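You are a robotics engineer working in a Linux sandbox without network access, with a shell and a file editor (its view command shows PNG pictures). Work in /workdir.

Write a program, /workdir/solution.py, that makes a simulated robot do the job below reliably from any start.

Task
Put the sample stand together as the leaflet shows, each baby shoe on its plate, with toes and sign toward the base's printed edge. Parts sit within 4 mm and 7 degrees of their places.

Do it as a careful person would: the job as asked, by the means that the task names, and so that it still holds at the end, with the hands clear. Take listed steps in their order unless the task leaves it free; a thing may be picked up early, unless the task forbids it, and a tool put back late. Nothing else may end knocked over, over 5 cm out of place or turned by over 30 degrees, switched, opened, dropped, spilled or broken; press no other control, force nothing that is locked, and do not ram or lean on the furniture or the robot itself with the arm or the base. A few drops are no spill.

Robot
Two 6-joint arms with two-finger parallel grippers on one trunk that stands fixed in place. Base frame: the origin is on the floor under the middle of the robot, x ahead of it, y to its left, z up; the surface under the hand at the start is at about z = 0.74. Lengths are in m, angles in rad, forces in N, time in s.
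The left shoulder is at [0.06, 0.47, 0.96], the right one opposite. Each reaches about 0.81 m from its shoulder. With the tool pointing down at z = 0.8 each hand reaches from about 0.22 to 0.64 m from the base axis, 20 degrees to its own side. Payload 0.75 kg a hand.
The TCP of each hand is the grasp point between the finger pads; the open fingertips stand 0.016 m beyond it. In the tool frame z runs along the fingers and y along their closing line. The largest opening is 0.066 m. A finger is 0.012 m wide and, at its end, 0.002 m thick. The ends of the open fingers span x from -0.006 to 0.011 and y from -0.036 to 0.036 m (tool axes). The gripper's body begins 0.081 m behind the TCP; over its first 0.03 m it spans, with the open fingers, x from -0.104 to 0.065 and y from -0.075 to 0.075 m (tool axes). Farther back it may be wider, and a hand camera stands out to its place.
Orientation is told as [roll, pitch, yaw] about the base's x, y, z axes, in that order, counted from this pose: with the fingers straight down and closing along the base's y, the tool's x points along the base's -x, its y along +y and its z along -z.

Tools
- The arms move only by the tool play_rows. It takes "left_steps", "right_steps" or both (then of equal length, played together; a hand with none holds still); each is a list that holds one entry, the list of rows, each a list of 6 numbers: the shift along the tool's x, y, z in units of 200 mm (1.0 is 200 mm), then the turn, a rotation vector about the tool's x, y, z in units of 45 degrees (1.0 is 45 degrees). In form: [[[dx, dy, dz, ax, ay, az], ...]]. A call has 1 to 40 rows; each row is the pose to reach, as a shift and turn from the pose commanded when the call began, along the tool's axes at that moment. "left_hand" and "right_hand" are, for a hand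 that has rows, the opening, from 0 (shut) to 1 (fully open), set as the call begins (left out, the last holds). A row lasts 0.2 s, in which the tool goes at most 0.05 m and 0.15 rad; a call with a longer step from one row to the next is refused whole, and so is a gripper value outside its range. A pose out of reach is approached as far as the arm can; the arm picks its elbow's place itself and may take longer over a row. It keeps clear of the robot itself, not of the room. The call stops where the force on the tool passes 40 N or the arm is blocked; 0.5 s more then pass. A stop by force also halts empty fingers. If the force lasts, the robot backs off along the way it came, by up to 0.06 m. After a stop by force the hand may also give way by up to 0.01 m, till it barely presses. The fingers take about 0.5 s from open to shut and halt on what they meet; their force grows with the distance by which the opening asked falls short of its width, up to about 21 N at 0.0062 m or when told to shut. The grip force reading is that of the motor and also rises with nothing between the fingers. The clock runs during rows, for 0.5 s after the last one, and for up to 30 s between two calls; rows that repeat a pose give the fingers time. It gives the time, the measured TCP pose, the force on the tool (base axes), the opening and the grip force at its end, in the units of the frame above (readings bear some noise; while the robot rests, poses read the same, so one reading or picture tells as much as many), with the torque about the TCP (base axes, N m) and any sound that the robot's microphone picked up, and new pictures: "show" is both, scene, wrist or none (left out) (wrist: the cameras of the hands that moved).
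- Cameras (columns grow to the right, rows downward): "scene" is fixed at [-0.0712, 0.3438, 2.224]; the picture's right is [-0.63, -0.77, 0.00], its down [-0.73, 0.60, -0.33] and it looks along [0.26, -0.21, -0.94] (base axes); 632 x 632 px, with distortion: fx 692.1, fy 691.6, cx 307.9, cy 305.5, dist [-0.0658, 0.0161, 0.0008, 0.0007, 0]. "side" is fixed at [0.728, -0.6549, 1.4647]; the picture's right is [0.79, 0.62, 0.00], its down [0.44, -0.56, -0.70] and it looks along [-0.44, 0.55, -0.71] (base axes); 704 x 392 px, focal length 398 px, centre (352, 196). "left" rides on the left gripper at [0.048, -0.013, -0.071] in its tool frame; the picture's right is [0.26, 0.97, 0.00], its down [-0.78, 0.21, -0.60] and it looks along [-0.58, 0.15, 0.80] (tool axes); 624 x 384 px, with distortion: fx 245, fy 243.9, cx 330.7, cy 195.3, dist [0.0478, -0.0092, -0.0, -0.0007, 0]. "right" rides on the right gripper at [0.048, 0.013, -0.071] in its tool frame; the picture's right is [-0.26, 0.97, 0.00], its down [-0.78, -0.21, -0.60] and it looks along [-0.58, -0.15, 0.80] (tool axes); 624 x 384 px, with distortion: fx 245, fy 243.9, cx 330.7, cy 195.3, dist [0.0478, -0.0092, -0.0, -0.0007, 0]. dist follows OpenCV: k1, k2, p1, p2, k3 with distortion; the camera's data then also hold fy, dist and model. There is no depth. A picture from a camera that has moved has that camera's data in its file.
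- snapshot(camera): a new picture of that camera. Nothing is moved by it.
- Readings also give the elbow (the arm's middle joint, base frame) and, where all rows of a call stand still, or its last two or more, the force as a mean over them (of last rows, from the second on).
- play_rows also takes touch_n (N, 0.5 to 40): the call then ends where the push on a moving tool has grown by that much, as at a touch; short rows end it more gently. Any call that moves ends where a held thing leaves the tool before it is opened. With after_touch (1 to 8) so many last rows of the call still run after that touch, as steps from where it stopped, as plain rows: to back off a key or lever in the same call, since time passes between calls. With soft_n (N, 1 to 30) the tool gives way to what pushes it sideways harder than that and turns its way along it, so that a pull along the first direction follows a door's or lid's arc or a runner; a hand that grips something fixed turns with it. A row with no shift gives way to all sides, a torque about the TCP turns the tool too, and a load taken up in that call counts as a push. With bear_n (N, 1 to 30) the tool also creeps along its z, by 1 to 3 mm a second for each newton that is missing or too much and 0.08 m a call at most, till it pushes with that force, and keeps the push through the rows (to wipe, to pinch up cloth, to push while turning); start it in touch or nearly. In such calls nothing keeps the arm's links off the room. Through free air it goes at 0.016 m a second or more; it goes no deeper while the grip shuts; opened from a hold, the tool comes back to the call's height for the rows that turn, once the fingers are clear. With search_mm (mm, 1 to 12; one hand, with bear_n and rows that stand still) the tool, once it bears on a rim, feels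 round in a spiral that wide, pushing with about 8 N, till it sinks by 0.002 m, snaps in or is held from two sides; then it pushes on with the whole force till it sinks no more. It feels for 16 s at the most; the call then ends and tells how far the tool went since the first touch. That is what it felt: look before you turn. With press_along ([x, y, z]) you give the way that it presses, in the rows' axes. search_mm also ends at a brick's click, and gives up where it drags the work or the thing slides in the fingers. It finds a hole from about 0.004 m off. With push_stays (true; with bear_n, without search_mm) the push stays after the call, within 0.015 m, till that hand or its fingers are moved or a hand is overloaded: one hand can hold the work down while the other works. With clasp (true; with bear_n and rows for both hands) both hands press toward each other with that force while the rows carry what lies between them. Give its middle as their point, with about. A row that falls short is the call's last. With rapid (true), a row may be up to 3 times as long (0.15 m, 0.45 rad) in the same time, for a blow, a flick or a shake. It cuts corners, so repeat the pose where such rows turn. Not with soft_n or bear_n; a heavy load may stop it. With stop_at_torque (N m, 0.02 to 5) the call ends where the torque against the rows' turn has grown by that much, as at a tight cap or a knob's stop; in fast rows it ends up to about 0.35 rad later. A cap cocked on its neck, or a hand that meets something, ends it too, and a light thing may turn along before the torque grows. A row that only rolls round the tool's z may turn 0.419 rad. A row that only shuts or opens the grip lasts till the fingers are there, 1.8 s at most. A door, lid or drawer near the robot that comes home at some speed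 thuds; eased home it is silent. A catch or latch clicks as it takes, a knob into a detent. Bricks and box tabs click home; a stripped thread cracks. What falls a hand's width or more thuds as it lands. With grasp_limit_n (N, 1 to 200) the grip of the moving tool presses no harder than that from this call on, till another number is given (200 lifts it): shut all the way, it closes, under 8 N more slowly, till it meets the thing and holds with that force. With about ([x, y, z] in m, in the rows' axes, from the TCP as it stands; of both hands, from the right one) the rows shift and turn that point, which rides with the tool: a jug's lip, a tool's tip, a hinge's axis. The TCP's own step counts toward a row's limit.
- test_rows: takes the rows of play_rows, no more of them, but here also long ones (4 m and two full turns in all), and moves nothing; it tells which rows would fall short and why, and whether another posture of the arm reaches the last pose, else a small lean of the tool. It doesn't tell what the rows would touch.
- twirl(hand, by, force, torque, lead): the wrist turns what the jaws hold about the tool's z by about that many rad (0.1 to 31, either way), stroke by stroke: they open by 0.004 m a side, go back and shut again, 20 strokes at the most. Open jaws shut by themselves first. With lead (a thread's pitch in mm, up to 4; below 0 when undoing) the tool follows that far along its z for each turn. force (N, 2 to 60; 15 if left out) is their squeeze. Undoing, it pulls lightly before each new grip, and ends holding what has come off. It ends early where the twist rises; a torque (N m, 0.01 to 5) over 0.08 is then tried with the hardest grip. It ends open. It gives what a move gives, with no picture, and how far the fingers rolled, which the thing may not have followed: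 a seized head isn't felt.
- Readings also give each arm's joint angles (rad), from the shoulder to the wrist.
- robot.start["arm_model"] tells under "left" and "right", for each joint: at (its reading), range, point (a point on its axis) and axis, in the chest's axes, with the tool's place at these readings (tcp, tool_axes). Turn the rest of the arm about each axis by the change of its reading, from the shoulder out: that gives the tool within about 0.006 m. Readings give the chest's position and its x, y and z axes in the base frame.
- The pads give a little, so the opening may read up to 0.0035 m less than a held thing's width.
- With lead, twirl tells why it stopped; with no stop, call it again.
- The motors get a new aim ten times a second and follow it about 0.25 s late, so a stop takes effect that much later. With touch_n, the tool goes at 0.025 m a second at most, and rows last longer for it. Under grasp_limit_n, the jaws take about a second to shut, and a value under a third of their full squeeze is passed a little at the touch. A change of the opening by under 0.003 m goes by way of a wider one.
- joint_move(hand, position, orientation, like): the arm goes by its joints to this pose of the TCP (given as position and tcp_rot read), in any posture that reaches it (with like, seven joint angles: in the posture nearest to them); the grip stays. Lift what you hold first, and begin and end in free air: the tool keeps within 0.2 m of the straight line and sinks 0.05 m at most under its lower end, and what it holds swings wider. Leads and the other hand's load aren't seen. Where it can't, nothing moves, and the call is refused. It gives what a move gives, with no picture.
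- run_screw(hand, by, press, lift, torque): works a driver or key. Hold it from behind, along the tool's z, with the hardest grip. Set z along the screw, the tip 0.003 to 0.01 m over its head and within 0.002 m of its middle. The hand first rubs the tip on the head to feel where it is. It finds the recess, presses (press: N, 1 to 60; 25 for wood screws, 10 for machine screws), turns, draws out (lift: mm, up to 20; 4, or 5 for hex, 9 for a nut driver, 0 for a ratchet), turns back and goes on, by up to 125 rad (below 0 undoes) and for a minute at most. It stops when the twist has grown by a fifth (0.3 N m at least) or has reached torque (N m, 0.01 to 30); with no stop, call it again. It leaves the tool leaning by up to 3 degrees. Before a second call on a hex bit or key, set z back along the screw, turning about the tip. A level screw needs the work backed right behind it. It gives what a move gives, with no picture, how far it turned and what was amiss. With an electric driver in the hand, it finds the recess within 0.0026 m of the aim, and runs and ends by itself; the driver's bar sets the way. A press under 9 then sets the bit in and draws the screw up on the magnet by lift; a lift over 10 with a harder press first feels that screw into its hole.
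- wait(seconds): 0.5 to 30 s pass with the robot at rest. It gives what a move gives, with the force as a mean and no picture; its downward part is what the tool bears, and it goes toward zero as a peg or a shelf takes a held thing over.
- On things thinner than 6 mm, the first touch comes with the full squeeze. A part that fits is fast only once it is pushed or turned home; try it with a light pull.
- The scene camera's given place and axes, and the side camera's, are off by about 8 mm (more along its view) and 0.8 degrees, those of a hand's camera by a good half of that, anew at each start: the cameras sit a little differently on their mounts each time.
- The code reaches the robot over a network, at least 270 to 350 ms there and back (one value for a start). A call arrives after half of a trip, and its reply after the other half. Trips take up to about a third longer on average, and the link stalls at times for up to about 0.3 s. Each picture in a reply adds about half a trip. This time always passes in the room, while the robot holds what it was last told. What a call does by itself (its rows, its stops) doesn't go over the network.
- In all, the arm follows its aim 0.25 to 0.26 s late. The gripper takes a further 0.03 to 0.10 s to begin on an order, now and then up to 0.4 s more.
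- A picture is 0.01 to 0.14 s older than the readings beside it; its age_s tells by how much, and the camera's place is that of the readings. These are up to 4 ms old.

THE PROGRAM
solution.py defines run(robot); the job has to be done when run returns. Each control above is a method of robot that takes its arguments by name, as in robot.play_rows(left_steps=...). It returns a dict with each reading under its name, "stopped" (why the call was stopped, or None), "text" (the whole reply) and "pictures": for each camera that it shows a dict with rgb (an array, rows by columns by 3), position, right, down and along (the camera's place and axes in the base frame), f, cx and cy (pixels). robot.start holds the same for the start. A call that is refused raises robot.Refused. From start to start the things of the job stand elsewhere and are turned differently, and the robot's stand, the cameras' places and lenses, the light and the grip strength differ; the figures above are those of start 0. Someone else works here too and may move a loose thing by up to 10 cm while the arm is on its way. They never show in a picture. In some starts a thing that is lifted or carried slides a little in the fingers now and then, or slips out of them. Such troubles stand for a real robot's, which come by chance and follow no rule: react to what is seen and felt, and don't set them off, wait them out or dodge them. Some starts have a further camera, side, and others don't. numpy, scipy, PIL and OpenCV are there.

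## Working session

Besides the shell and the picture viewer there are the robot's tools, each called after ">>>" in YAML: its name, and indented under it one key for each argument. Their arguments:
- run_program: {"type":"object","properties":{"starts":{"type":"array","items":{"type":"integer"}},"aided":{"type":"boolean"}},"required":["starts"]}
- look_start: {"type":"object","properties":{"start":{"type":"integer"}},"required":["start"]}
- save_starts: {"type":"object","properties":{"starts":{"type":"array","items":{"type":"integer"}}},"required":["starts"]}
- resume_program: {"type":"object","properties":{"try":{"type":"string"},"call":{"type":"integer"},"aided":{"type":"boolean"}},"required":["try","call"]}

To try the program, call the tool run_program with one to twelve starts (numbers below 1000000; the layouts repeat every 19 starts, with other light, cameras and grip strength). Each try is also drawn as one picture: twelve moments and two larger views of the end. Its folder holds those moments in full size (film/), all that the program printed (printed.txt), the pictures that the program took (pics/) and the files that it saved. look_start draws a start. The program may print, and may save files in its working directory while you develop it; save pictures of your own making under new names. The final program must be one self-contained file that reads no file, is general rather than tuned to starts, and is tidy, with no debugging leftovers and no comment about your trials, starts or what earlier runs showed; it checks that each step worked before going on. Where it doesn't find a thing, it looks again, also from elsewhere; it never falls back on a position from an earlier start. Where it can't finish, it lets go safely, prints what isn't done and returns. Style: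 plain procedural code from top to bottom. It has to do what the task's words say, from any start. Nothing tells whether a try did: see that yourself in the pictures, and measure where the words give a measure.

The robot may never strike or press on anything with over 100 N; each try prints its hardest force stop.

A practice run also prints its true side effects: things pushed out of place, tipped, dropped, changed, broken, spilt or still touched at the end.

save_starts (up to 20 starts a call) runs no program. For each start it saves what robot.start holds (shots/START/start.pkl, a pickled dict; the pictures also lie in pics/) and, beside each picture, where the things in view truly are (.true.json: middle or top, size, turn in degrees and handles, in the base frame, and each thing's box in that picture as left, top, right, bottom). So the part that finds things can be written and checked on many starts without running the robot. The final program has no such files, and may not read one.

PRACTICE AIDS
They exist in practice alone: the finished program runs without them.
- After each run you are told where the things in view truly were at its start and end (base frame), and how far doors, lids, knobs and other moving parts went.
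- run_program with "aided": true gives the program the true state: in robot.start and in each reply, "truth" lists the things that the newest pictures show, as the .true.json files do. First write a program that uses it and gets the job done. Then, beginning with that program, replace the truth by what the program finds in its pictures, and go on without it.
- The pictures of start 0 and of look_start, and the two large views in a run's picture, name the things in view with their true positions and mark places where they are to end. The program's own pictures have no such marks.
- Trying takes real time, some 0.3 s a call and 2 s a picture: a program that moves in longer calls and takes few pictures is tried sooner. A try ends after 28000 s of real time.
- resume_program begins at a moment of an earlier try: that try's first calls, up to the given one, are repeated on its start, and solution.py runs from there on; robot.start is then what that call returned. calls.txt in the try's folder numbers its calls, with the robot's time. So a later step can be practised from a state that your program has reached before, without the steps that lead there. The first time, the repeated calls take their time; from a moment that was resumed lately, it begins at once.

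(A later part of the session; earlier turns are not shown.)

```bash
cd /workdir; cat src/e_find.py src/f_motion.py
```

```text
# ---------------------------------------------------------------- finding things

TABLE_AREA = np.array([(0.19, -0.62), (0.93, 1.0)])
UPRIGHT = np.eye(4)
STANDS_AT = {"sign": 0.006}


def rests_of(kind):
    """How a thing may lie once it has fallen: on the table or on the base."""
    if "post" in kind:
        lying = [shift(y=SHAPES[kind].high[2] / 2) @ turn(X, np.pi / 2)]
    elif "shoe" in kind:
        lying = [turn(Y, side * angle) @ shift(z=-0.03) for side in (-1, 1) for angle in (1.7, 2.4)]
    else:
        lying = {"plate": [turn(X, 0.045) @ turn(Y, np.pi)], "sign": [turn(X, -np.pi / 2) @ shift(z=-0.035)]}.get(kind, [])
    lying = [shift(z=-apply(rest, SHAPES[kind].corners)[:, 2].min()) @ rest for rest in lying]
    return [shift(z=STANDS_AT.get(kind, 0))] + lying + [shift(z=BASE_TOP) @ rest for rest in [UPRIGHT] + lying[:2] if lying]


def add_thing(name, kind):
    thing = WORLD.things[name] = add_node(name, None, np.eye(4), spread(1e-3, 1e-3))
    thing.kind, thing.shape, thing.known, thing.placed, thing.seen = kind, SHAPES[kind], False, False, None
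    thing.troubles = thing.puts = thing.misses = thing.shunned = thing.sightings = 0
    return thing


def middle(thing):
    return apply(where(thing), (thing.shape.low + thing.shape.high)[None] / 2)[0]


def known_depths(view, eye, colour):
    """For each pixel, how far one sees past the known things; nowhere past those of this colour."""
    rays = view.camera.rays @ eye[:3, :3].T
    depth = np.full(len(rays), 9.0)
    for thing in WORLD.things.values():
        if thing.known and thing.kind != "leaflet":
            carried = view.camera.parent and rides_on(thing, view.camera.parent)
            frame = inverse(eye @ relative(thing, view.camera) if carried else where(thing))
            bounds = np.array([(thing.shape.low, thing.shape.high)])
            start, ways = apply(frame, eye[None, :3, 3])[0], rays @ frame[:3, :3].T
            near = np.flatnonzero(enter_boxes(bounds, start, ways, 0.003) < 9)
            enter = enter_boxes(thing.shape.boxes, start, ways[near], 0.003)
            depth[near] = np.minimum(depth[near], np.where((enter < 9) & (thing.shape.colour == colour), 0, enter))
    return cv2.resize(depth.reshape(view.camera.grid).astype(np.float32), None, fx=COARSE, fy=COARSE)


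def colour_evidence(views, colour):
    return [(view, view_pose(view), likeness(smooth(view) ** (1 / GAMMA), view.camera, colour).astype(np.float32),
             known_depths(view, view_pose(view), colour)) for view in views]


def colour_layer(evidence, points):
    """How far the views agree that these points have the colour."""
    total, weight = 0.003, 0.01
    for view, eye, like, depth in evidence:
        seen = apply(inverse(eye), points)
        pixels, distance = project(view.camera, seen), np.linalg.norm(seen, axis=-1)
        clear = (seen[..., 2] > 0.03) & (pixels > 1).all(-1) & (pixels < view.camera.size - 2).all(-1)
        clear &= (sample(view.hidden, pixels) < 0.1) & (sample(depth, pixels) > distance - 0.006)
        share = clear * np.minimum(1, (0.3 / distance) ** 2)
        total, weight = total + share * sample(like, pixels), weight + share
    return (total / weight).astype(np.float32)


def likely_places(shape, rest, evidence, area, count):
    """Poses at which a shape, resting like this on the table, best fills a patch of its colour."""
    corners = apply(rest, shape.corners)
    radius, foot, top = np.hypot(*corners[:, :2].T).max(), max(corners[:, 2].min(), 0), corners[:, 2].max()
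    cell = 0.008 if radius > 0.15 else 0.004
    xs, ys = [np.arange(low - radius - 0.02, high + radius + 0.02, cell) for low, high in area.T]
    half = int(radius / cell) + 5
    heights = list(foot + (top - foot) * np.array([0.1, 0.37, 0.63, 0.9] if top - foot > 0.04 else [0.7]))
    heights += [top + 0.015] * int(top - foot > 0.04)
    layers = [colour_layer(evidence, np.stack(np.meshgrid(xs, ys, [TABLE + z]), -1)[:, :, 0]) for z in heights]
    patch = np.stack(np.meshgrid(*[np.arange(-half, half + 1) * cell] * 2, [0.0]), -1)[:, :, 0]
    cuts = []
    for z in heights:
        local = apply(inverse(rest), patch + Z * min(z, top - 0.003))
        inside = np.min([(local @ p[:, :3].T + p[:, 3]).max(-1) for p in shape.planes], 0) < cell / 2
        cuts.append(inside.astype(np.float32))
    yaws, scores = np.arange(0, 360, 10 if radius > 0.03 else 30), []
    for yaw in yaws:
        spin, score = cv2.getRotationMatrix2D((half, half), -float(yaw), 1), 0
        for z, layer, cut in zip(heights, layers, cuts):
            inside = cv2.warpAffine(cut, spin, cut.shape)
            ring = cv2.dilate(inside, np.ones((9, 9))) - cv2.dilate(inside, np.ones((3, 3)))
            kernel = -inside / (inside.sum() + 1e-6) / 2 if z > top else inside / (inside.sum() + 1e-6) - ring / (ring.sum() + 1e-6)
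            score = score + cv2.filter2D(layer, -1, kernel)
        scores.append(score / min(len(heights), 4))
    scores = np.array(scores)
    scores[:, (ys < area[0, 1]) | (ys > area[1, 1])] = scores[:, :, (xs < area[0, 0]) | (xs > area[1, 0])] = 0
    places, gap = [], int(np.clip(radius * 0.4, 0.02, 0.06) / cell)
    for _ in range(count):
        k, row, column = np.unravel_index(scores.argmax(), scores.shape)
        if scores[k, row, column] < 0.12:
            break
        places.append((scores[k, row, column], shift(xs[column], ys[row], TABLE) @ turn(Z, np.radians(yaws[k])), rest))
        scores[:, max(row - gap, 0):row + gap + 1, max(column - gap, 0):column + gap + 1] = 0
    return places


def remember():
    return WORLD.cov.copy(), [(n, n.parent, (n.error if n.side else n.local).copy(), n.side and n.q) for n in WORLD.nodes]


def recall(memory):
    WORLD.cov = memory[0].copy()
    for node, parent, value, q in memory[1]:
        node.parent = parent
        if node.side:
            node.error, node.q = value.copy(), q
        else:
            node.local = value.copy()


def track_in(views, thing):
    """Measure a thing in earlier views. Gives how well it fits them, from 0 to 1."""
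    now = {arm.side: arm.q for arm in WORLD.arms.values()}
    fitted, size = 0.0, 4.0
    for view in views:
        if view.camera.parent:
            set_joints(view.camera.parent, view.q)
        seen = track(view, thing)
        if seen is not None:
            share = min(thing.fit.size, 40)
            fitted, size = fitted + share * thing.fit.support * (1 if seen else 0.5), size + share
    for side, q in now.items():
        set_joints(WORLD.arms[side], q)
    return fitted / size


def best_views(views, shape, place, count):
    """The views that show most of a shape at this place."""
    worth = []
    for view in views:
        points = apply(inverse(view_pose(view)) @ place, shape.edges[::7, :3])
        clear = in_frame(view.camera, points) & (sample(view.hidden, project(view.camera, points)[None])[0] < 0.1)
        worth.append(clear.mean() ** 2 / np.linalg.norm(points.mean(0)))
    return [views[k] for k in np.argsort(worth)[::-1][:count] if worth[k] > 0.15]


def face_sign(sign, views):
    """Turn the sign round if its purple face shows on the side taken for its back."""
    grid, front = np.array([(x, 0, z) for x in np.linspace(-0.065, 0.065, 9) for z in np.linspace(0.02, 0.064, 5)]), 0
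    for view in views:
        placed = inverse(view_pose(view)) @ where(sign)
        pixels = project(view.camera, apply(placed, grid))[None]
        clear = in_frame(view.camera, apply(placed, grid)) & (sample(view.hidden, pixels)[0] < 0.1)
        like = likeness(sample(view.rgb, pixels)[0].astype(np.float32), view.camera, "sign")
        eye = inverse(placed)[:3, 3] - grid.mean(0)
        front -= (like - 0.3) @ clear * eye[1] / np.linalg.norm(eye) ** 3
    if front < 0:
        change = np.eye(len(WORLD.cov))
        change[sign.at, sign.at] = adjoint(turn(Z, np.pi))
        sign.local, WORLD.cov = sign.local @ turn(Z, np.pi), change @ WORLD.cov @ change.T


def locate(thing, views, area=TABLE_AREA, fallen=False):
    """Search views for a thing and take in the best place that holds up. False if none does."""
    was_known, thing.known = thing.known, False
    evidence, rests = colour_evidence(views, thing.shape.colour), rests_of(thing.kind)[:None if fallen else 1]
    places = [p for rest in rests for p in likely_places(thing.shape, rest, evidence, area, 3)]
    places = sorted(places, key=lambda p: -p[0])[:2 + len(rests)]
    before, best = remember(), (NEEDED_SUPPORT[thing.shape.colour] + 0.08, None)
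    for score, spot, rest in places:
        chosen, upright = best_views(views, thing.shape, spot @ rest, 3), rest[2, 2] > 0.99
        spins = (0, 180)
        if upright and "post" in thing.kind:
            spins = range(0, 180 if thing.kind == "sign post" else 90, 30)
        for spin in np.radians(spins):
            relocate(thing, None, spot @ turn(Z, spin) @ rest, spread(0, 0))
            lean, height = (0.002, 0.004 if thing.kind in POST_LENGTH else 0.0003) if upright else (0.12, 0.005)
            swing, slide = 0.15 if "post" in thing.kind else 0.08, 0.012 if thing.kind == "base" else 0.005
            loosen(thing, spread((lean, lean, swing), (slide, slide, height)), inverse(rest))
            support = track_in(chosen, thing) + 0.3 * (score - places[0][0])
            if support > best[0]:
                best = support, remember()
            recall(before)
    thing.support, thing.known = best[0], was_known or bool(best[1])
    if best[1]:
        recall(best[1])
        thing.misses = 0
        if thing.kind == "sign":
            face_sign(thing, views)
    return bool(best[1])


def track_all(views, thing):
    """Measure a thing in the views just taken, and note whether it is there. Gives how well it fits."""
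    verdicts, support = [], 0
    for view in views:
        if np.linalg.norm(middle(thing) - where(view.camera)[:3, 3]) < (0.6 if thing.kind == "base" else 0.42):
            verdicts.append(track(view, thing))
            support += thing.fit.support if verdicts[-1] else 0
    thing.sightings = verdicts.count(True)
    thing.seen = True if thing.sightings else False if False in verdicts else None
    return support


def track_afresh(views, thing, guesses, sigmas, about=UPRIGHT, loyalty=None):
    """Measure a thing that may have moved, from several guesses at its pose in its parent.

    With loyalty, it is taken not to have moved unless a guess fits better by that much.
    """
    before, best = remember(), (0, None)
    trials = [(guess, sigmas, 0) for guess in guesses] + [(thing.local, 0 * sigmas, loyalty)] * (loyalty is not None)
    for guess, looseness, bonus in trials:
        thing.local = guess
        loosen(thing, looseness, about)
        support = track_all(views, thing)
        if support and support + bonus > best[0]:
            best = support + bonus, remember(), thing.fit, thing.sightings
        recall(before)
    if best[1]:
        recall(best[1])
        thing.fit, thing.sightings, thing.seen, thing.misses = *best[2:], True, 0
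    return bool(best[1])


def locate_leaflet(leaflet, view):
    """Find the leaning sheet in the scene picture: it is the patch with dark print on white."""
    grey = view.rgb.astype(np.float32).mean(2)
    paper = cv2.morphologyEx(grey, cv2.MORPH_CLOSE, np.ones((7, 7)))
    ink = cv2.GaussianBlur((grey < 0.8 * paper).astype(np.float32), (0, 0), 4)
    clear = view.hidden < 0.1
    bright = np.clip(paper / np.percentile(paper[clear & (ink > 0.1)], 85) * 4 - 2.8, 0, 1)
    like = np.where(clear, cv2.GaussianBlur(bright * (0.35 + np.minimum(ink * 8, 0.65)), (0, 0), 1.5), 0.3).astype(np.float32)
    grid = np.array([(x, y, 0) for x in np.linspace(-1.1, 1.1, 12) for y in np.linspace(-1.14, 1.14, 9)])
    inside = np.abs(grid).max(1) < 1
    points, weight = apply(SHEET, grid * (0.21, 0.1485, 0) + (0, 0.1485, 0)), np.where(inside, 1 / inside.sum(), -0.7 / (~inside).sum())
    centre, span = np.array([0.7, 0.2, -np.pi / 2]), np.array([0.3, 0.9, 0.8])
    for batches in (15, 2, 1, 1):
        x, y, yaw = (centre + span * RANDOM.uniform(-1, 1, (2000 * batches, 3))).T
        places = shift(x, y, TABLE) @ turn(Z, yaw)
        scores = np.concatenate([sample(like, project(view.camera, apply(inverse(view.eye) @ some, points))) @ weight
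                                 for some in np.split(places, batches)])
        centre, span = np.array([x, y, yaw])[:, scores.argmax()], np.minimum(span / 2, (0.05, 0.05, 0.2))
    leaflet.support = scores.max()
    if scores.max() > 0.3:
        relocate(leaflet, None, places[scores.argmax()], spread((0.005, 0.002, 0.05), (0.02, 0.02, 0.001)))
        leaflet.known = True
        track(view, leaflet)
    return leaflet.known
# ---------------------------------------------------------------- moving the arms
# The joints are soft and stick, so each is aimed past its goal by the lag that it has
# shown in that direction. The shoulder's lag grows with the reach.

OPENING = 0.066
JOINT_LAG = np.array([(-0.002, -0.027, -0.015, -0.003, -0.004, -0.0035), (0.002, -0.003, 0.0005, 0.003, 0.004, 0.0035)])


class Trouble(Exception):
    """A step didn't work, and may be tried again."""


class Defeat(Exception):
    """The job can't be finished."""


def read_pose(reply, side):
    return pose(Rotation.from_euler("xyz", reply[side + "_tcp_rot"]).as_matrix(), reply[side + "_position"]) @ TOOL_DOWN


def note(reply):
    for side, arm in WORLD.arms.items():
        set_joints(arm, solve(side, read_pose(reply, side)))
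        arm.width = reply[side + "_grip_width"]
    return reply


def lag_scale(arm, q):
    frames = links(arm.side, q)
    out = [np.hypot(*(frames[j][:2, 3] - SHOULDER[arm.side][:2])) for j in (2, 3, 6)]
    return np.array([1, 0.25 + 0.75 * np.dot(out, (0.35, 0.5, 0.15)) / 0.35, 1, 1, 1, 1])


def play(arm, aims, **extra):
    """Send joint aims as rows, in as many calls as it takes."""
    poses = [arm.aim]
    for aim in aims:
        poses += list(straight(poses[-1], forward(arm.side, aim), 0.048, 0.14))
    for first in range(1, len(poses), 40):
        part, last = poses[first:first + 40], first + 40 >= len(poses)
        twists = [to_twist(inverse(arm.aim) @ p) for p in part]
        rows = [[*map(float, t[3:] / 0.2), *map(float, t[:3] / (np.pi / 4))] for t in twists]
        options = {key: value for key, value in extra.items() if last or key != "show"}
        reply = note(WORLD.robot.play_rows(**{arm.side + "_steps": [rows]}, **options))
        arm.aim = part[-1]
        if reply["stopped"]:
            arm.aim, arm.in_step = read_pose(reply, arm.side), False
            raise Trouble(f"the {arm.name} was stopped: {reply['stopped']}")
    return reply


def follow(arm, path, opening=None, rest=2, free=True, **extra):
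    """Lead the arm through true joint angles. In free air, learn from where it arrives."""
    q, aims = arm.q, []
    lead = solve(arm.side, arm.aim) - q
    way = np.zeros(6)
    for goal in np.asarray(path) - joint_error(arm):
        low, high = arm.lag * lag_scale(arm, goal)
        way = np.sign(goal - q) * (np.abs(goal - q) > 0.0003)
        idle = np.clip(lead, 0.8 * low + 0.2 * high, 0.2 * low + 0.8 * high)
        lead = np.where(way > 0, high, np.where(way < 0, low, idle))
        aims.append(goal + lead)
        q = np.where(way != 0, goal, q)
    if opening is not None:
        extra[arm.side + "_hand"] = float(np.clip(opening / OPENING, 0, 1))
    reply = play(arm, aims + aims[-1:] * rest, **extra)
    if free:
        miss = np.clip(goal - arm.q, -0.006, 0.006) / lag_scale(arm, goal)
        arm.lag += 0.25 * miss * (np.array([way < 0, way > 0]) + 0.3 * (way != 0))
        arm.lag[1] = np.maximum(arm.lag[1], arm.lag[0] + 0.4 * (JOINT_LAG[1] - JOINT_LAG[0]))
    return reply


def glide(arm, goals, step=0.01, **options):
    """Move the hand in straight lines through these poses."""
    poses = [where(arm)]
    for goal in goals:
        poses += list(straight(poses[-1], goal, step, min(0.1, step * 8)))
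    path = solve(arm.side, np.array(poses[1:]))
    if joint_room(path).min() < -0.12:
        raise Trouble(f"the {arm.name} can't reach")
    return follow(arm, path, **options)


def settle(arm, goal, point=0 * Z, within=0.0004, tries=5, **options):
    """Bring the hand to a pose, and go on correcting till a point of it is on the spot."""
    for _ in range(tries):
        glide(arm, [goal], **options)
        miss = apply(where(arm), point[None])[0] - apply(goal, point[None])[0]
        if np.hypot(*miss[:2]) < within and abs(miss[2]) < within * 2.5:
            break


def set_fingers(arm, opening, **extra):
    """Open or shut the fingers with the arm at ease."""
    aim = arm.q + arm.lag.mean(0) * lag_scale(arm, arm.q)
    return play(arm, [aim] * 5, **{arm.side + "_hand": float(np.clip(opening / OPENING, 0, 1))}, **extra)


def get_in_step(arm):
    """After a stop the robot's aim isn't known: give it one in absolute terms."""
    aim = forward(arm.side, arm.q + arm.lag.mean(0) * lag_scale(arm, arm.q))
    angles = Rotation.from_matrix((aim @ TOOL_DOWN)[:3, :3]).as_euler("xyz")
    try:
        note(WORLD.robot.joint_move(hand=arm.side, position=aim[:3, 3].tolist(), orientation=angles.tolist()))
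    except WORLD.robot.Refused as refusal:
        print(f"the {arm.name} keeps its last aim: {refusal}")
    arm.aim, arm.in_step = aim, True
```

```bash
cd /workdir; cat src/g_room.py src/h_look.py
```

```text
# ---------------------------------------------------------------- keeping clear

# Rows of z, radius, y and the xs of balls that fill one finger of the shut hand (mm).
FINGER_BALLS = np.array([(x, y, z, r) for z, r, y, xs in [
    (13.5, 2, 1.6, (0.3, 3.5, 6.8)), (7, 3, 3.3, (-1.7, 2.8, 7.3)), (-1, 4.2, 5.4, (-3.5, 2, 7.7)),
    (-10, 6, 8.2, (-5, 1.4, 7.8)), (-22, 8.2, 11.6, (-7.5, 8)), (-37, 11, 16, (-10, 8.5)),
    (-54, 12, 18, (-16, -1, 13)), (-72, 12, 19, (-21, -6, 9))] for x in xs]) / 1000
BODY_BALLS = np.array([(0, y, -106, 27) for y in (-50, -17, 17, 50)] + [
    (52, 10, -86, 25), (52, -10, -86, 25), (-78, 10, -110, 33), (-78, -10, -110, 33), (-45, 0, -118, 32),
    (35, 0, -115, 30), (0, 0, -145, 42), (0, 0, -195, 45)]) / 1000
PARKED = {"left": np.array([0.25, -0.5, 1.9, 0, 1.3, 0]), "right": np.array([-0.25, -0.5, 1.9, 0, 1.3, 0])}


def hand_balls(width):
    finger = FINGER_BALLS + (0, width / 2, 0, 0)
    return np.vstack([finger, finger * (1, -1, 1, 1), BODY_BALLS])


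def skin(shape):
    """Small balls on a shape's edges."""
    points = shape.edges[:, :3]
    points = points[np.unique(np.floor(points / 0.012), axis=0, return_index=True)[1]]
    return np.c_[points, np.full(len(points), 0.002)]


def robot_balls(side, q, width, load=None):
    """Centres (one set for each posture) and radii of balls that cover an arm and its load."""
    balls = hand_balls(width) if load is None else np.vstack([hand_balls(width), load])
    centres, radii = arm_balls(side, q)
    return np.concatenate([apply(forward(side, q), balls[:, :3]), centres[..., 2:13, :]], -2), np.r_[balls[:, 3], radii[2:13]]


def load_of(arm):
    held = [t for t in WORLD.things.values() if t.parent is arm]
    return np.c_[apply(held[0].local, skin(held[0].shape)[:, :3]), skin(held[0].shape)[:, 3]] if held else None


def obstacles(*left_out):
    """Boxes, with their frames, of the furniture and of all that is known and not in a hand."""
    found = [(PEDESTAL, np.eye(4))] + WORLD.unknown
    for thing in WORLD.things.values():
        if thing.known and not chain(thing)[-1].side and not any(thing is t for t in left_out):
            found.append((LEAFLET_STEPS if thing.kind == "leaflet" else thing.shape.boxes, where(thing)))
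    return found


LEAFLET_STEPS = np.array([[(-0.216, -0.1 + 0.135 * k / 9, 0), (0.216, 0.2, 0.27 * (k + 1) / 9)] for k in range(9)])


def box_gaps(points, boxes):
    beyond = np.maximum(boxes[:, 0] - points[..., None, :], points[..., None, :] - boxes[:, 1])
    return (np.linalg.norm(np.maximum(beyond, 0), axis=-1) + np.minimum(beyond.max(-1), 0)).min(-1)


def clearance(centres, radii, blocks, table=True):
    """For each set of balls, the least gap to the blocks and the table, up to 0.06 m."""
    gaps = np.minimum(centres[..., 2] - radii - TABLE if table else 1 + 0 * centres[..., 2], 0.06)
    radii = np.broadcast_to(radii, gaps.shape)
    for boxes, frame in blocks:
        bounds = apply(frame, box(*np.array([boxes[:, 0].min(0), boxes[:, 1].max(0)]).T))
        near = centres[..., 2] - radii < bounds[:, 2].max() + 0.06
        for axis in (0, 1):
            near &= np.abs(centres[..., axis] - bounds[:, axis].mean()) - radii < np.ptp(bounds[:, axis]) / 2 + 0.06
        if near.any():
            gaps[near] = np.minimum(gaps[near], box_gaps(apply(inverse(frame), centres[near]), boxes) - radii[near])
    return gaps.min(-1)


def ball_gaps(centres, radii, others, other_radii):
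    square = (centres**2).sum(-1)[..., None] + (others**2).sum(-1)[..., None, :] - 2 * centres @ np.swapaxes(others, -1, -2)
    return (np.sqrt(np.maximum(square, 0)) - radii[:, None] - other_radii).min((-1, -2))


def other_arm(arm):
    return WORLD.arms[SIDES[arm.side == "left"]]


def free_room(arm, q, width, blocks):
    """The clearance of an arm, with its load, in these postures."""
    other = other_arm(arm)
    centres, radii = robot_balls(arm.side, q, width, load_of(arm))
    theirs = robot_balls(other.side, true_joints(other), other.width, load_of(other))
    gaps = clearance(centres, radii, blocks)
    if np.linalg.norm(centres[:, 0] - theirs[0][0], axis=-1).min() < 0.45:
        gaps = np.minimum(gaps, ball_gaps(centres, radii, *theirs))
    return gaps


def travel_length(side, a, b):
    ends = robot_balls(side, np.array([a, b]), 0.03)[0]
    return np.linalg.norm(ends[0] - ends[1], axis=-1).max() + 0.06 * np.abs(a - b).max()


def between(side, a, b, step):
    return np.linspace(a, b, int(travel_length(side, a, b) / step) + 2)[1:]


def plan_travel(arm, goal, width):
    """Postures to pass through on a clear way to the goal; it keeps wide of things where it can."""
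    start, blocks = true_joints(arm), obstacles()
    ends = forward(arm.side, np.array([start, goal]))
    stops = [start, goal]
    for end in ends:
        inward = unit((SHOULDER[arm.side] - end[:3, 3]) * (1, 1, 0))
        stops += [solve(arm.side, pose(position=inward * back + Z * up) @ end)
                  for back, up in ((0, 0.04), (0, 0.09), (0.03, 0.15), (0.06, 0.22), (0.12, 0.28), (0.08, 0.06))]
        stops += [solve(arm.side, end @ shift(z=-back)) for back in (0.05, 0.12)]
    for share in np.linspace(0, 1, 5):
        mean = start + (goal - start) * share
        stops += [np.r_[mean[0], lift, bend, 0, 1.3, mean[5]] for lift, bend in ((-0.3, 1.8), (0.1, 1.3), (-0.6, 1.9))]
    stops = np.array(stops)
    room = free_room(arm, stops, width, blocks)
    usable = np.r_[True, True, (room[2:] > 0.008) & (joint_room(stops[2:]) > 0)]
    stops, room = stops[usable], room[usable]
    balls = robot_balls(arm.side, stops, width)[0][:, ::4]
    cost = np.linalg.norm(balls[:, None] - balls, axis=-1).max(-1) + 0.06 * np.abs(stops[:, None] - stops).max(-1) + 0.03
    checked = set()
    while True:
        total, before = dijkstra(np.where(np.isfinite(cost), cost, 0), indices=1, return_predecessors=True)
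        if not np.isfinite(total[0]):
            return None
        route = [0]
        while route[-1] != 1:
            route.append(before[route[-1]])
        legs = [leg for leg in zip(route, route[1:]) if frozenset(leg) not in checked]
        if not legs:
            return stops[route]
        for i, j in legs:
            checked.add(frozenset((i, j)))
            way = between(arm.side, stops[i], stops[j], 0.012)
            gaps = free_room(arm, way, width, blocks)
            gone = np.linspace(0, 1, len(way) + 1)[1:] * len(way) * 0.012
            least = np.minimum(np.minimum(room[i] - 0.002 + 0.1 * gone, room[j] - 0.002 + 0.1 * (gone[-1] - gone)), 0.012)
            cost[i, j] = cost[j, i] = np.inf if (gaps < least).any() else cost[i, j] + 0.15 * np.sum((1 - gaps / 0.06) ** 2)


def travel(arm, goal, opening=None, **options):
    """Take the hand to a pose, or the arm to a posture, by a clear way."""
    goal = solve(arm.side, goal) if goal.ndim == 2 else goal
    route = plan_travel(arm, goal, max(arm.width, opening or 0))
    if route is None or joint_room(goal) < -0.12:
        raise Trouble(f"no clear way for the {arm.name}")
    path = [q for a, b in zip(route, route[1:]) for q in between(arm.side, a, b, 0.04)]
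    if len(path) > 1:
        path = [(route[0] * 2 + path[0]) / 3] + path[:-1] + [(path[-2] + 2 * path[-1]) / 3, path[-1]]
    return follow(arm, path, opening, **options)


# ---------------------------------------------------------------- looking


def take_view(arm, reply=None):
    return make_view(arm.camera, (reply or WORLD.robot.snapshot(camera=arm.side))["pictures"][arm.side])


def scene_view():
    return make_view(WORLD.cameras["scene"], WORLD.robot.snapshot(camera="scene")["pictures"]["scene"])


def look(arm, reply=None, skip=None):
    """Take a picture with a hand's camera, and the other's if that watches; measure all that is near."""
    views = ([take_view(other_arm(arm))] if arm.watched else []) + [take_view(arm, reply)]
    eye = where(arm.camera)[:3, 3]
    for thing in sorted(WORLD.things.values(), key=lambda t: np.linalg.norm(middle(t) - eye) - (t.kind == "base")):
        thing.seen = None
        if thing.known and thing is not skip and thing.kind != "block":
            track_all(views, thing)
            thing.misses = 0 if thing.seen else thing.misses + (thing.seen is False)
            if thing.kind == "base" and thing.sightings == len(views) == 1:
                balance_white(views[0], thing)
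    return views


def shows(arm, tcp, points, width):
    """For hand poses and points in the room: whether the camera would see them, and from how far."""
    seen = apply(inverse(tcp @ arm.camera.local), points)
    clear = in_frame(arm.camera, seen, 8)
    clear[clear] = enter_fingers(arm.camera.local, width, seen[clear], 0.002) > 1
    return clear, np.linalg.norm(seen, axis=-1)


def unblocked(arm, tcp, points, subjects):
    """Whether neither the other arm nor a thing hides these points, which lie on the subjects."""
    eye, other = (tcp @ arm.camera.local)[:3, 3], other_arm(arm)
    rays = points - eye
    behind = enter_balls(*robot_balls(other.side, true_joints(other), other.width), eye, unit(rays))
    return (behind > np.linalg.norm(rays, axis=1)) & (enter_things(blockers_of(*subjects), eye, rays) > 1)


def choose_viewpoint(arm, points, distances, worth, subjects, judge):
    """A posture from which the camera sees as many of the points as it can; None if there is none.

    judge gives a factor for each posture and its line of sight.
    """
    count = 3000
    worth = np.broadcast_to(worth, len(points)) / np.broadcast_to(worth, len(points)).sum()
    targets = points[RANDOM.choice(len(points), count, p=worth)]
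    tcp = turn(Z, RANDOM.uniform(-np.pi, np.pi, count)) @ turn(Y, RANDOM.normal(0.1, 0.5, count))
    tcp = tcp @ turn(X, RANDOM.normal(0, 0.3, count)) @ TOOL_DOWN
    sight = (tcp @ arm.camera.local)[:, :3, :3] @ unit(np.array([0, -0.35, 1]))
    tcp[:, :3, 3] = targets - sight * RANDOM.uniform(*distances, (count, 1)) - tcp[:, :3, :3] @ arm.camera.local[:3, 3]
    q = solve(arm.side, tcp)
    keep = np.flatnonzero((joint_room(q) > 0.1) & (sight[:, 2] < -0.3))[:250]
    if len(keep):
        keep = keep[free_room(arm, q[keep], arm.width, obstacles()) > 0.035]
    if not len(keep):
        return None
    q, tcp = q[keep], tcp[keep]
    clear, distance = shows(arm, tcp, points, arm.width)
    value = clear * worth * np.minimum(1, distances[1] / distance) ** 3
    value *= ((1 - 0.04 * np.abs(q - true_joints(arm)).max(1)) * judge(q, sight[keep]))[:, None]
    best = np.argsort(-value.sum(1))[:40]
    value = np.array([value[k] @ unblocked(arm, tcp[k], points, subjects) for k in best])
    return q[best[value.argmax()]] if value.max() > 0 else None


def look_at(arm, points, distances, earlier, worth=1.0, subjects=()):
    """Look at points from another side than in the earlier views. Gives the new views."""
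    postures = np.reshape([view.q for view in earlier if view.camera is arm.camera], (-1, 1, 6))
    novelty = lambda q, sight: np.prod(1 - 0.6 * np.exp(-np.sum((q - postures) ** 2, -1) / 0.8), 0)
    q = choose_viewpoint(arm, points, distances, worth, subjects, novelty)
    return [] if q is None else look(arm, travel(arm, q, show="wrist", rest=3))


def edge_points(thing, count=60):
    return apply(where(thing), thing.shape.edges[::len(thing.shape.edges) // count + 1, :3])


def watch(arm, part, seated, mate):
    """Bring the other hand's camera to where it sees a held part and its mate, across the fingers."""
    watcher, hand = other_arm(arm), seated @ inverse(part.local)
    ahead, radii = robot_balls(arm.side, solve(arm.side, np.array([hand, hand @ shift(z=-0.1)])), OPENING, load_of(arm))

    def judge(q, sight):
        balls = robot_balls(watcher.side, q, watcher.width)
        gaps = np.min([ball_gaps(*balls, centres, radii) for centres in ahead], 0)
        return (gaps > 0.055) * (0.3 + np.abs(sight @ hand[:3, 1]))

    groups = [apply(seated @ inverse(where(part)), edge_points(part)), edge_points(mate, 120)]
    worth = [np.exp(-np.linalg.norm(points - seated[:3, 3], axis=1) / 0.06) for points in groups]
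    worth = np.concatenate([share / share.sum() for share in worth])
    q = choose_viewpoint(watcher, np.vstack(groups), (0.17, 0.26), worth, (part, mate), judge)
    if q is None:
        q = choose_viewpoint(watcher, np.vstack(groups), (0.26, 0.38), worth, (part, mate), judge)
    if q is not None and plan_travel(watcher, q, watcher.width) is not None:
        travel(watcher, q, rest=3)
        arm.watched = True


def table_points(area, step=0.04):
    return np.stack(np.meshgrid(*[np.arange(low, high, step) for low, high in area.T], [TABLE + 0.02]), -1).reshape(-1, 3)


def survey(area, count, arms, distances=(0.25, 0.42)):
    """Pictures that between them cover an area of the table."""
    points, views = table_points(area), []
    worth = np.ones(len(points))
    for arm in arms:
        reach = np.hypot(*(points - SHOULDER[arm.side])[:, :2].T)
        for _ in range(count):
            views += look_at(arm, points, distances, views, worth * np.where(reach < 0.8, 1, 0.02))
            clear, distance = shows(arm, where(arm), points, arm.width)
            worth *= 1 - 0.7 * clear * np.minimum(1, distances[1] / distance) ** 3
        if len(arms) > 1:
            park(arm)
    return views


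def get_ready(robot):
    """Set up the filter, learn how each camera sits on its hand, and park the arms."""
    WORLD.robot, WORLD.cov, WORLD.nodes = robot, np.zeros((0, 0)), []
    WORLD.arms, WORLD.cameras, WORLD.things = {}, {}, {}
    # Till things are found, the hands stay above the tallest part and, farther out, the leaflet.
    WORLD.unknown = [(np.array([[(x, -1, 0), (2, y, z)]]), UPRIGHT) for x, y, z in ((0.2, 1.2, 0.93), (0.6, 0.3, 1.01))]
    for side in SIDES:
        arm = WORLD.arms[side] = add_arm(side, solve(side, read_pose(robot.start, side)))
        arm.camera, arm.lag = add_camera(side, robot.start["pictures"][side], arm), JOINT_LAG.copy()
        arm.width, arm.near, arm.watched = robot.start[side + "_grip_width"], False, False
    for side, arm in WORLD.arms.items():
        get_in_step(arm)
        inward = unit((SHOULDER[side] - where(arm)[:3, 3]) * (1, 1, 0)) * 0.06
        glide(arm, [shift(*inward[:2], max(1.06 - where(arm)[2, 3], 0)) @ where(arm)], 0.03)
        good = 0
        for k, opening in enumerate((0.035, OPENING) * 3):
            posture = PARKED[side] + (0, 0.3, -0.2, 0, -0.2 * (k // 2), 0.3 * (k // 2))
            good += track_fingers(arm, travel(arm, posture, opening, show="wrist", rest=5)["pictures"][side])
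            if good >= 2 and opening == OPENING:
                break
        else:
            raise Trouble(f"the {side} camera doesn't show the fingers")


def find_everything():
    """Look the table over till every thing is found."""
    base, leaflet = add_thing("base", "base"), add_thing("leaflet", "leaflet")
    for name in ["sign", "block", *SHOE_PLATES, *PLATE_POSTS, "long post", "medium post", "short post", "rack", "sign post"]:
        add_thing(name, "plate" if name in PLATE_POSTS else name)
    wanted = [thing for thing in WORLD.things.values() if thing.kind not in ("block", "leaflet")]
    arms, views = list(WORLD.arms.values()), []
    add_camera("scene", WORLD.robot.start["pictures"]["scene"], None)
    for attempt in range(4):
        views += survey(TABLE_AREA + [(0.04, 0.1), (-0.08, -0.08)], 3 if attempt else 5, arms)
        if not base.known:
            guess_white(views)
        if not base.known and locate(base, views):
            for arm in arms:
                views += look_over(arm, base, 2)
                park(arm)
            for view in best_views(views, base.shape, where(base), len(views)):
                if track_in([view], base) > 0.3:
                    balance_white(view, base)
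        if base.known and not leaflet.known:
            view = scene_view()
            if track(view, base):
                balance_white(view, base)
            if locate_leaflet(leaflet, view):
                track_in(best_views(views, leaflet.shape, where(leaflet), 3), leaflet)
        for thing in wanted:
            if base.known and not thing.known and locate(thing, views):
                track_in(best_views(views, thing.shape, where(thing), 6)[3:], thing)
                place_block(thing)
        if all(thing.known or (thing.kind == "rack" and attempt) for thing in wanted):
            break
    else:
        raise Trouble("not found: " + ", ".join(thing.name for thing in wanted if not thing.known))
    WORLD.unknown = [] if leaflet.known else WORLD.unknown[1:]
    WORLD.table_spots = np.array([middle(thing)[:2] for thing in wanted if thing.known])


def riders_of(thing):
    return [t for t in WORLD.things.values() if t is not thing and rides_on(t, thing)]


def find_again(thing, fallen=False):
    """Search for a thing that isn't where it was: round about there first, then farther and farther."""
    near, views, blind = middle(thing)[:2], [], WORLD.unknown
    arms = sorted(WORLD.arms.values(), key=lambda arm: np.linalg.norm(SHOULDER[arm.side][:2] - near))
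    top = max(apply(where(t), t.shape.corners)[:, 2].max() for t in [thing] + riders_of(thing))
    for reach, count, lookers in ((0.13, 2, 1), (0.2, 3, 1), (0.35, 3, 2), (1.5, 5, 2)):
        area = np.clip([near - reach, near + reach], *TABLE_AREA)
        WORLD.unknown = blind + [(np.array([[(*near - 0.12, 0), (*near + 0.12, TABLE + 0.08 if fallen else top)]]), UPRIGHT)]
        try:
            make_way(arms[0])
            views += survey(area, count, arms[:lookers], (0.17, 0.3) if reach < 0.3 else (0.25, 0.42))
        finally:
            WORLD.unknown = blind
        views += [scene_view()] if lookers > 1 else []
        if locate(thing, views, area, fallen or reach > 0.15):
            place_block(thing)
            return True
    return False


def park(arm):
    arm.watched = other_arm(arm).watched = False
    if np.abs(true_joints(arm) - PARKED[arm.side]).max() > 0.1:
        travel(arm, PARKED[arm.side])


def make_way(arm):
    park(other_arm(arm))


def look_over(arm, thing, count, distances=(0.2, 0.4)):
    views = []
    for _ in range(count):
        views += look_at(arm, edge_points(thing), distances, views, subjects=(thing,))
    return views


def place_block(sign):
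    """The block that the sign stands in is right under it."""
    if sign.kind == "sign" and where(sign)[2, 2] > 0.95 and where(sign)[2, 3] < TABLE + 0.015:
        block = WORLD.things["block"]
        block.local, block.known = shift(z=TABLE - where(sign)[2, 3]) @ where(sign), True
```

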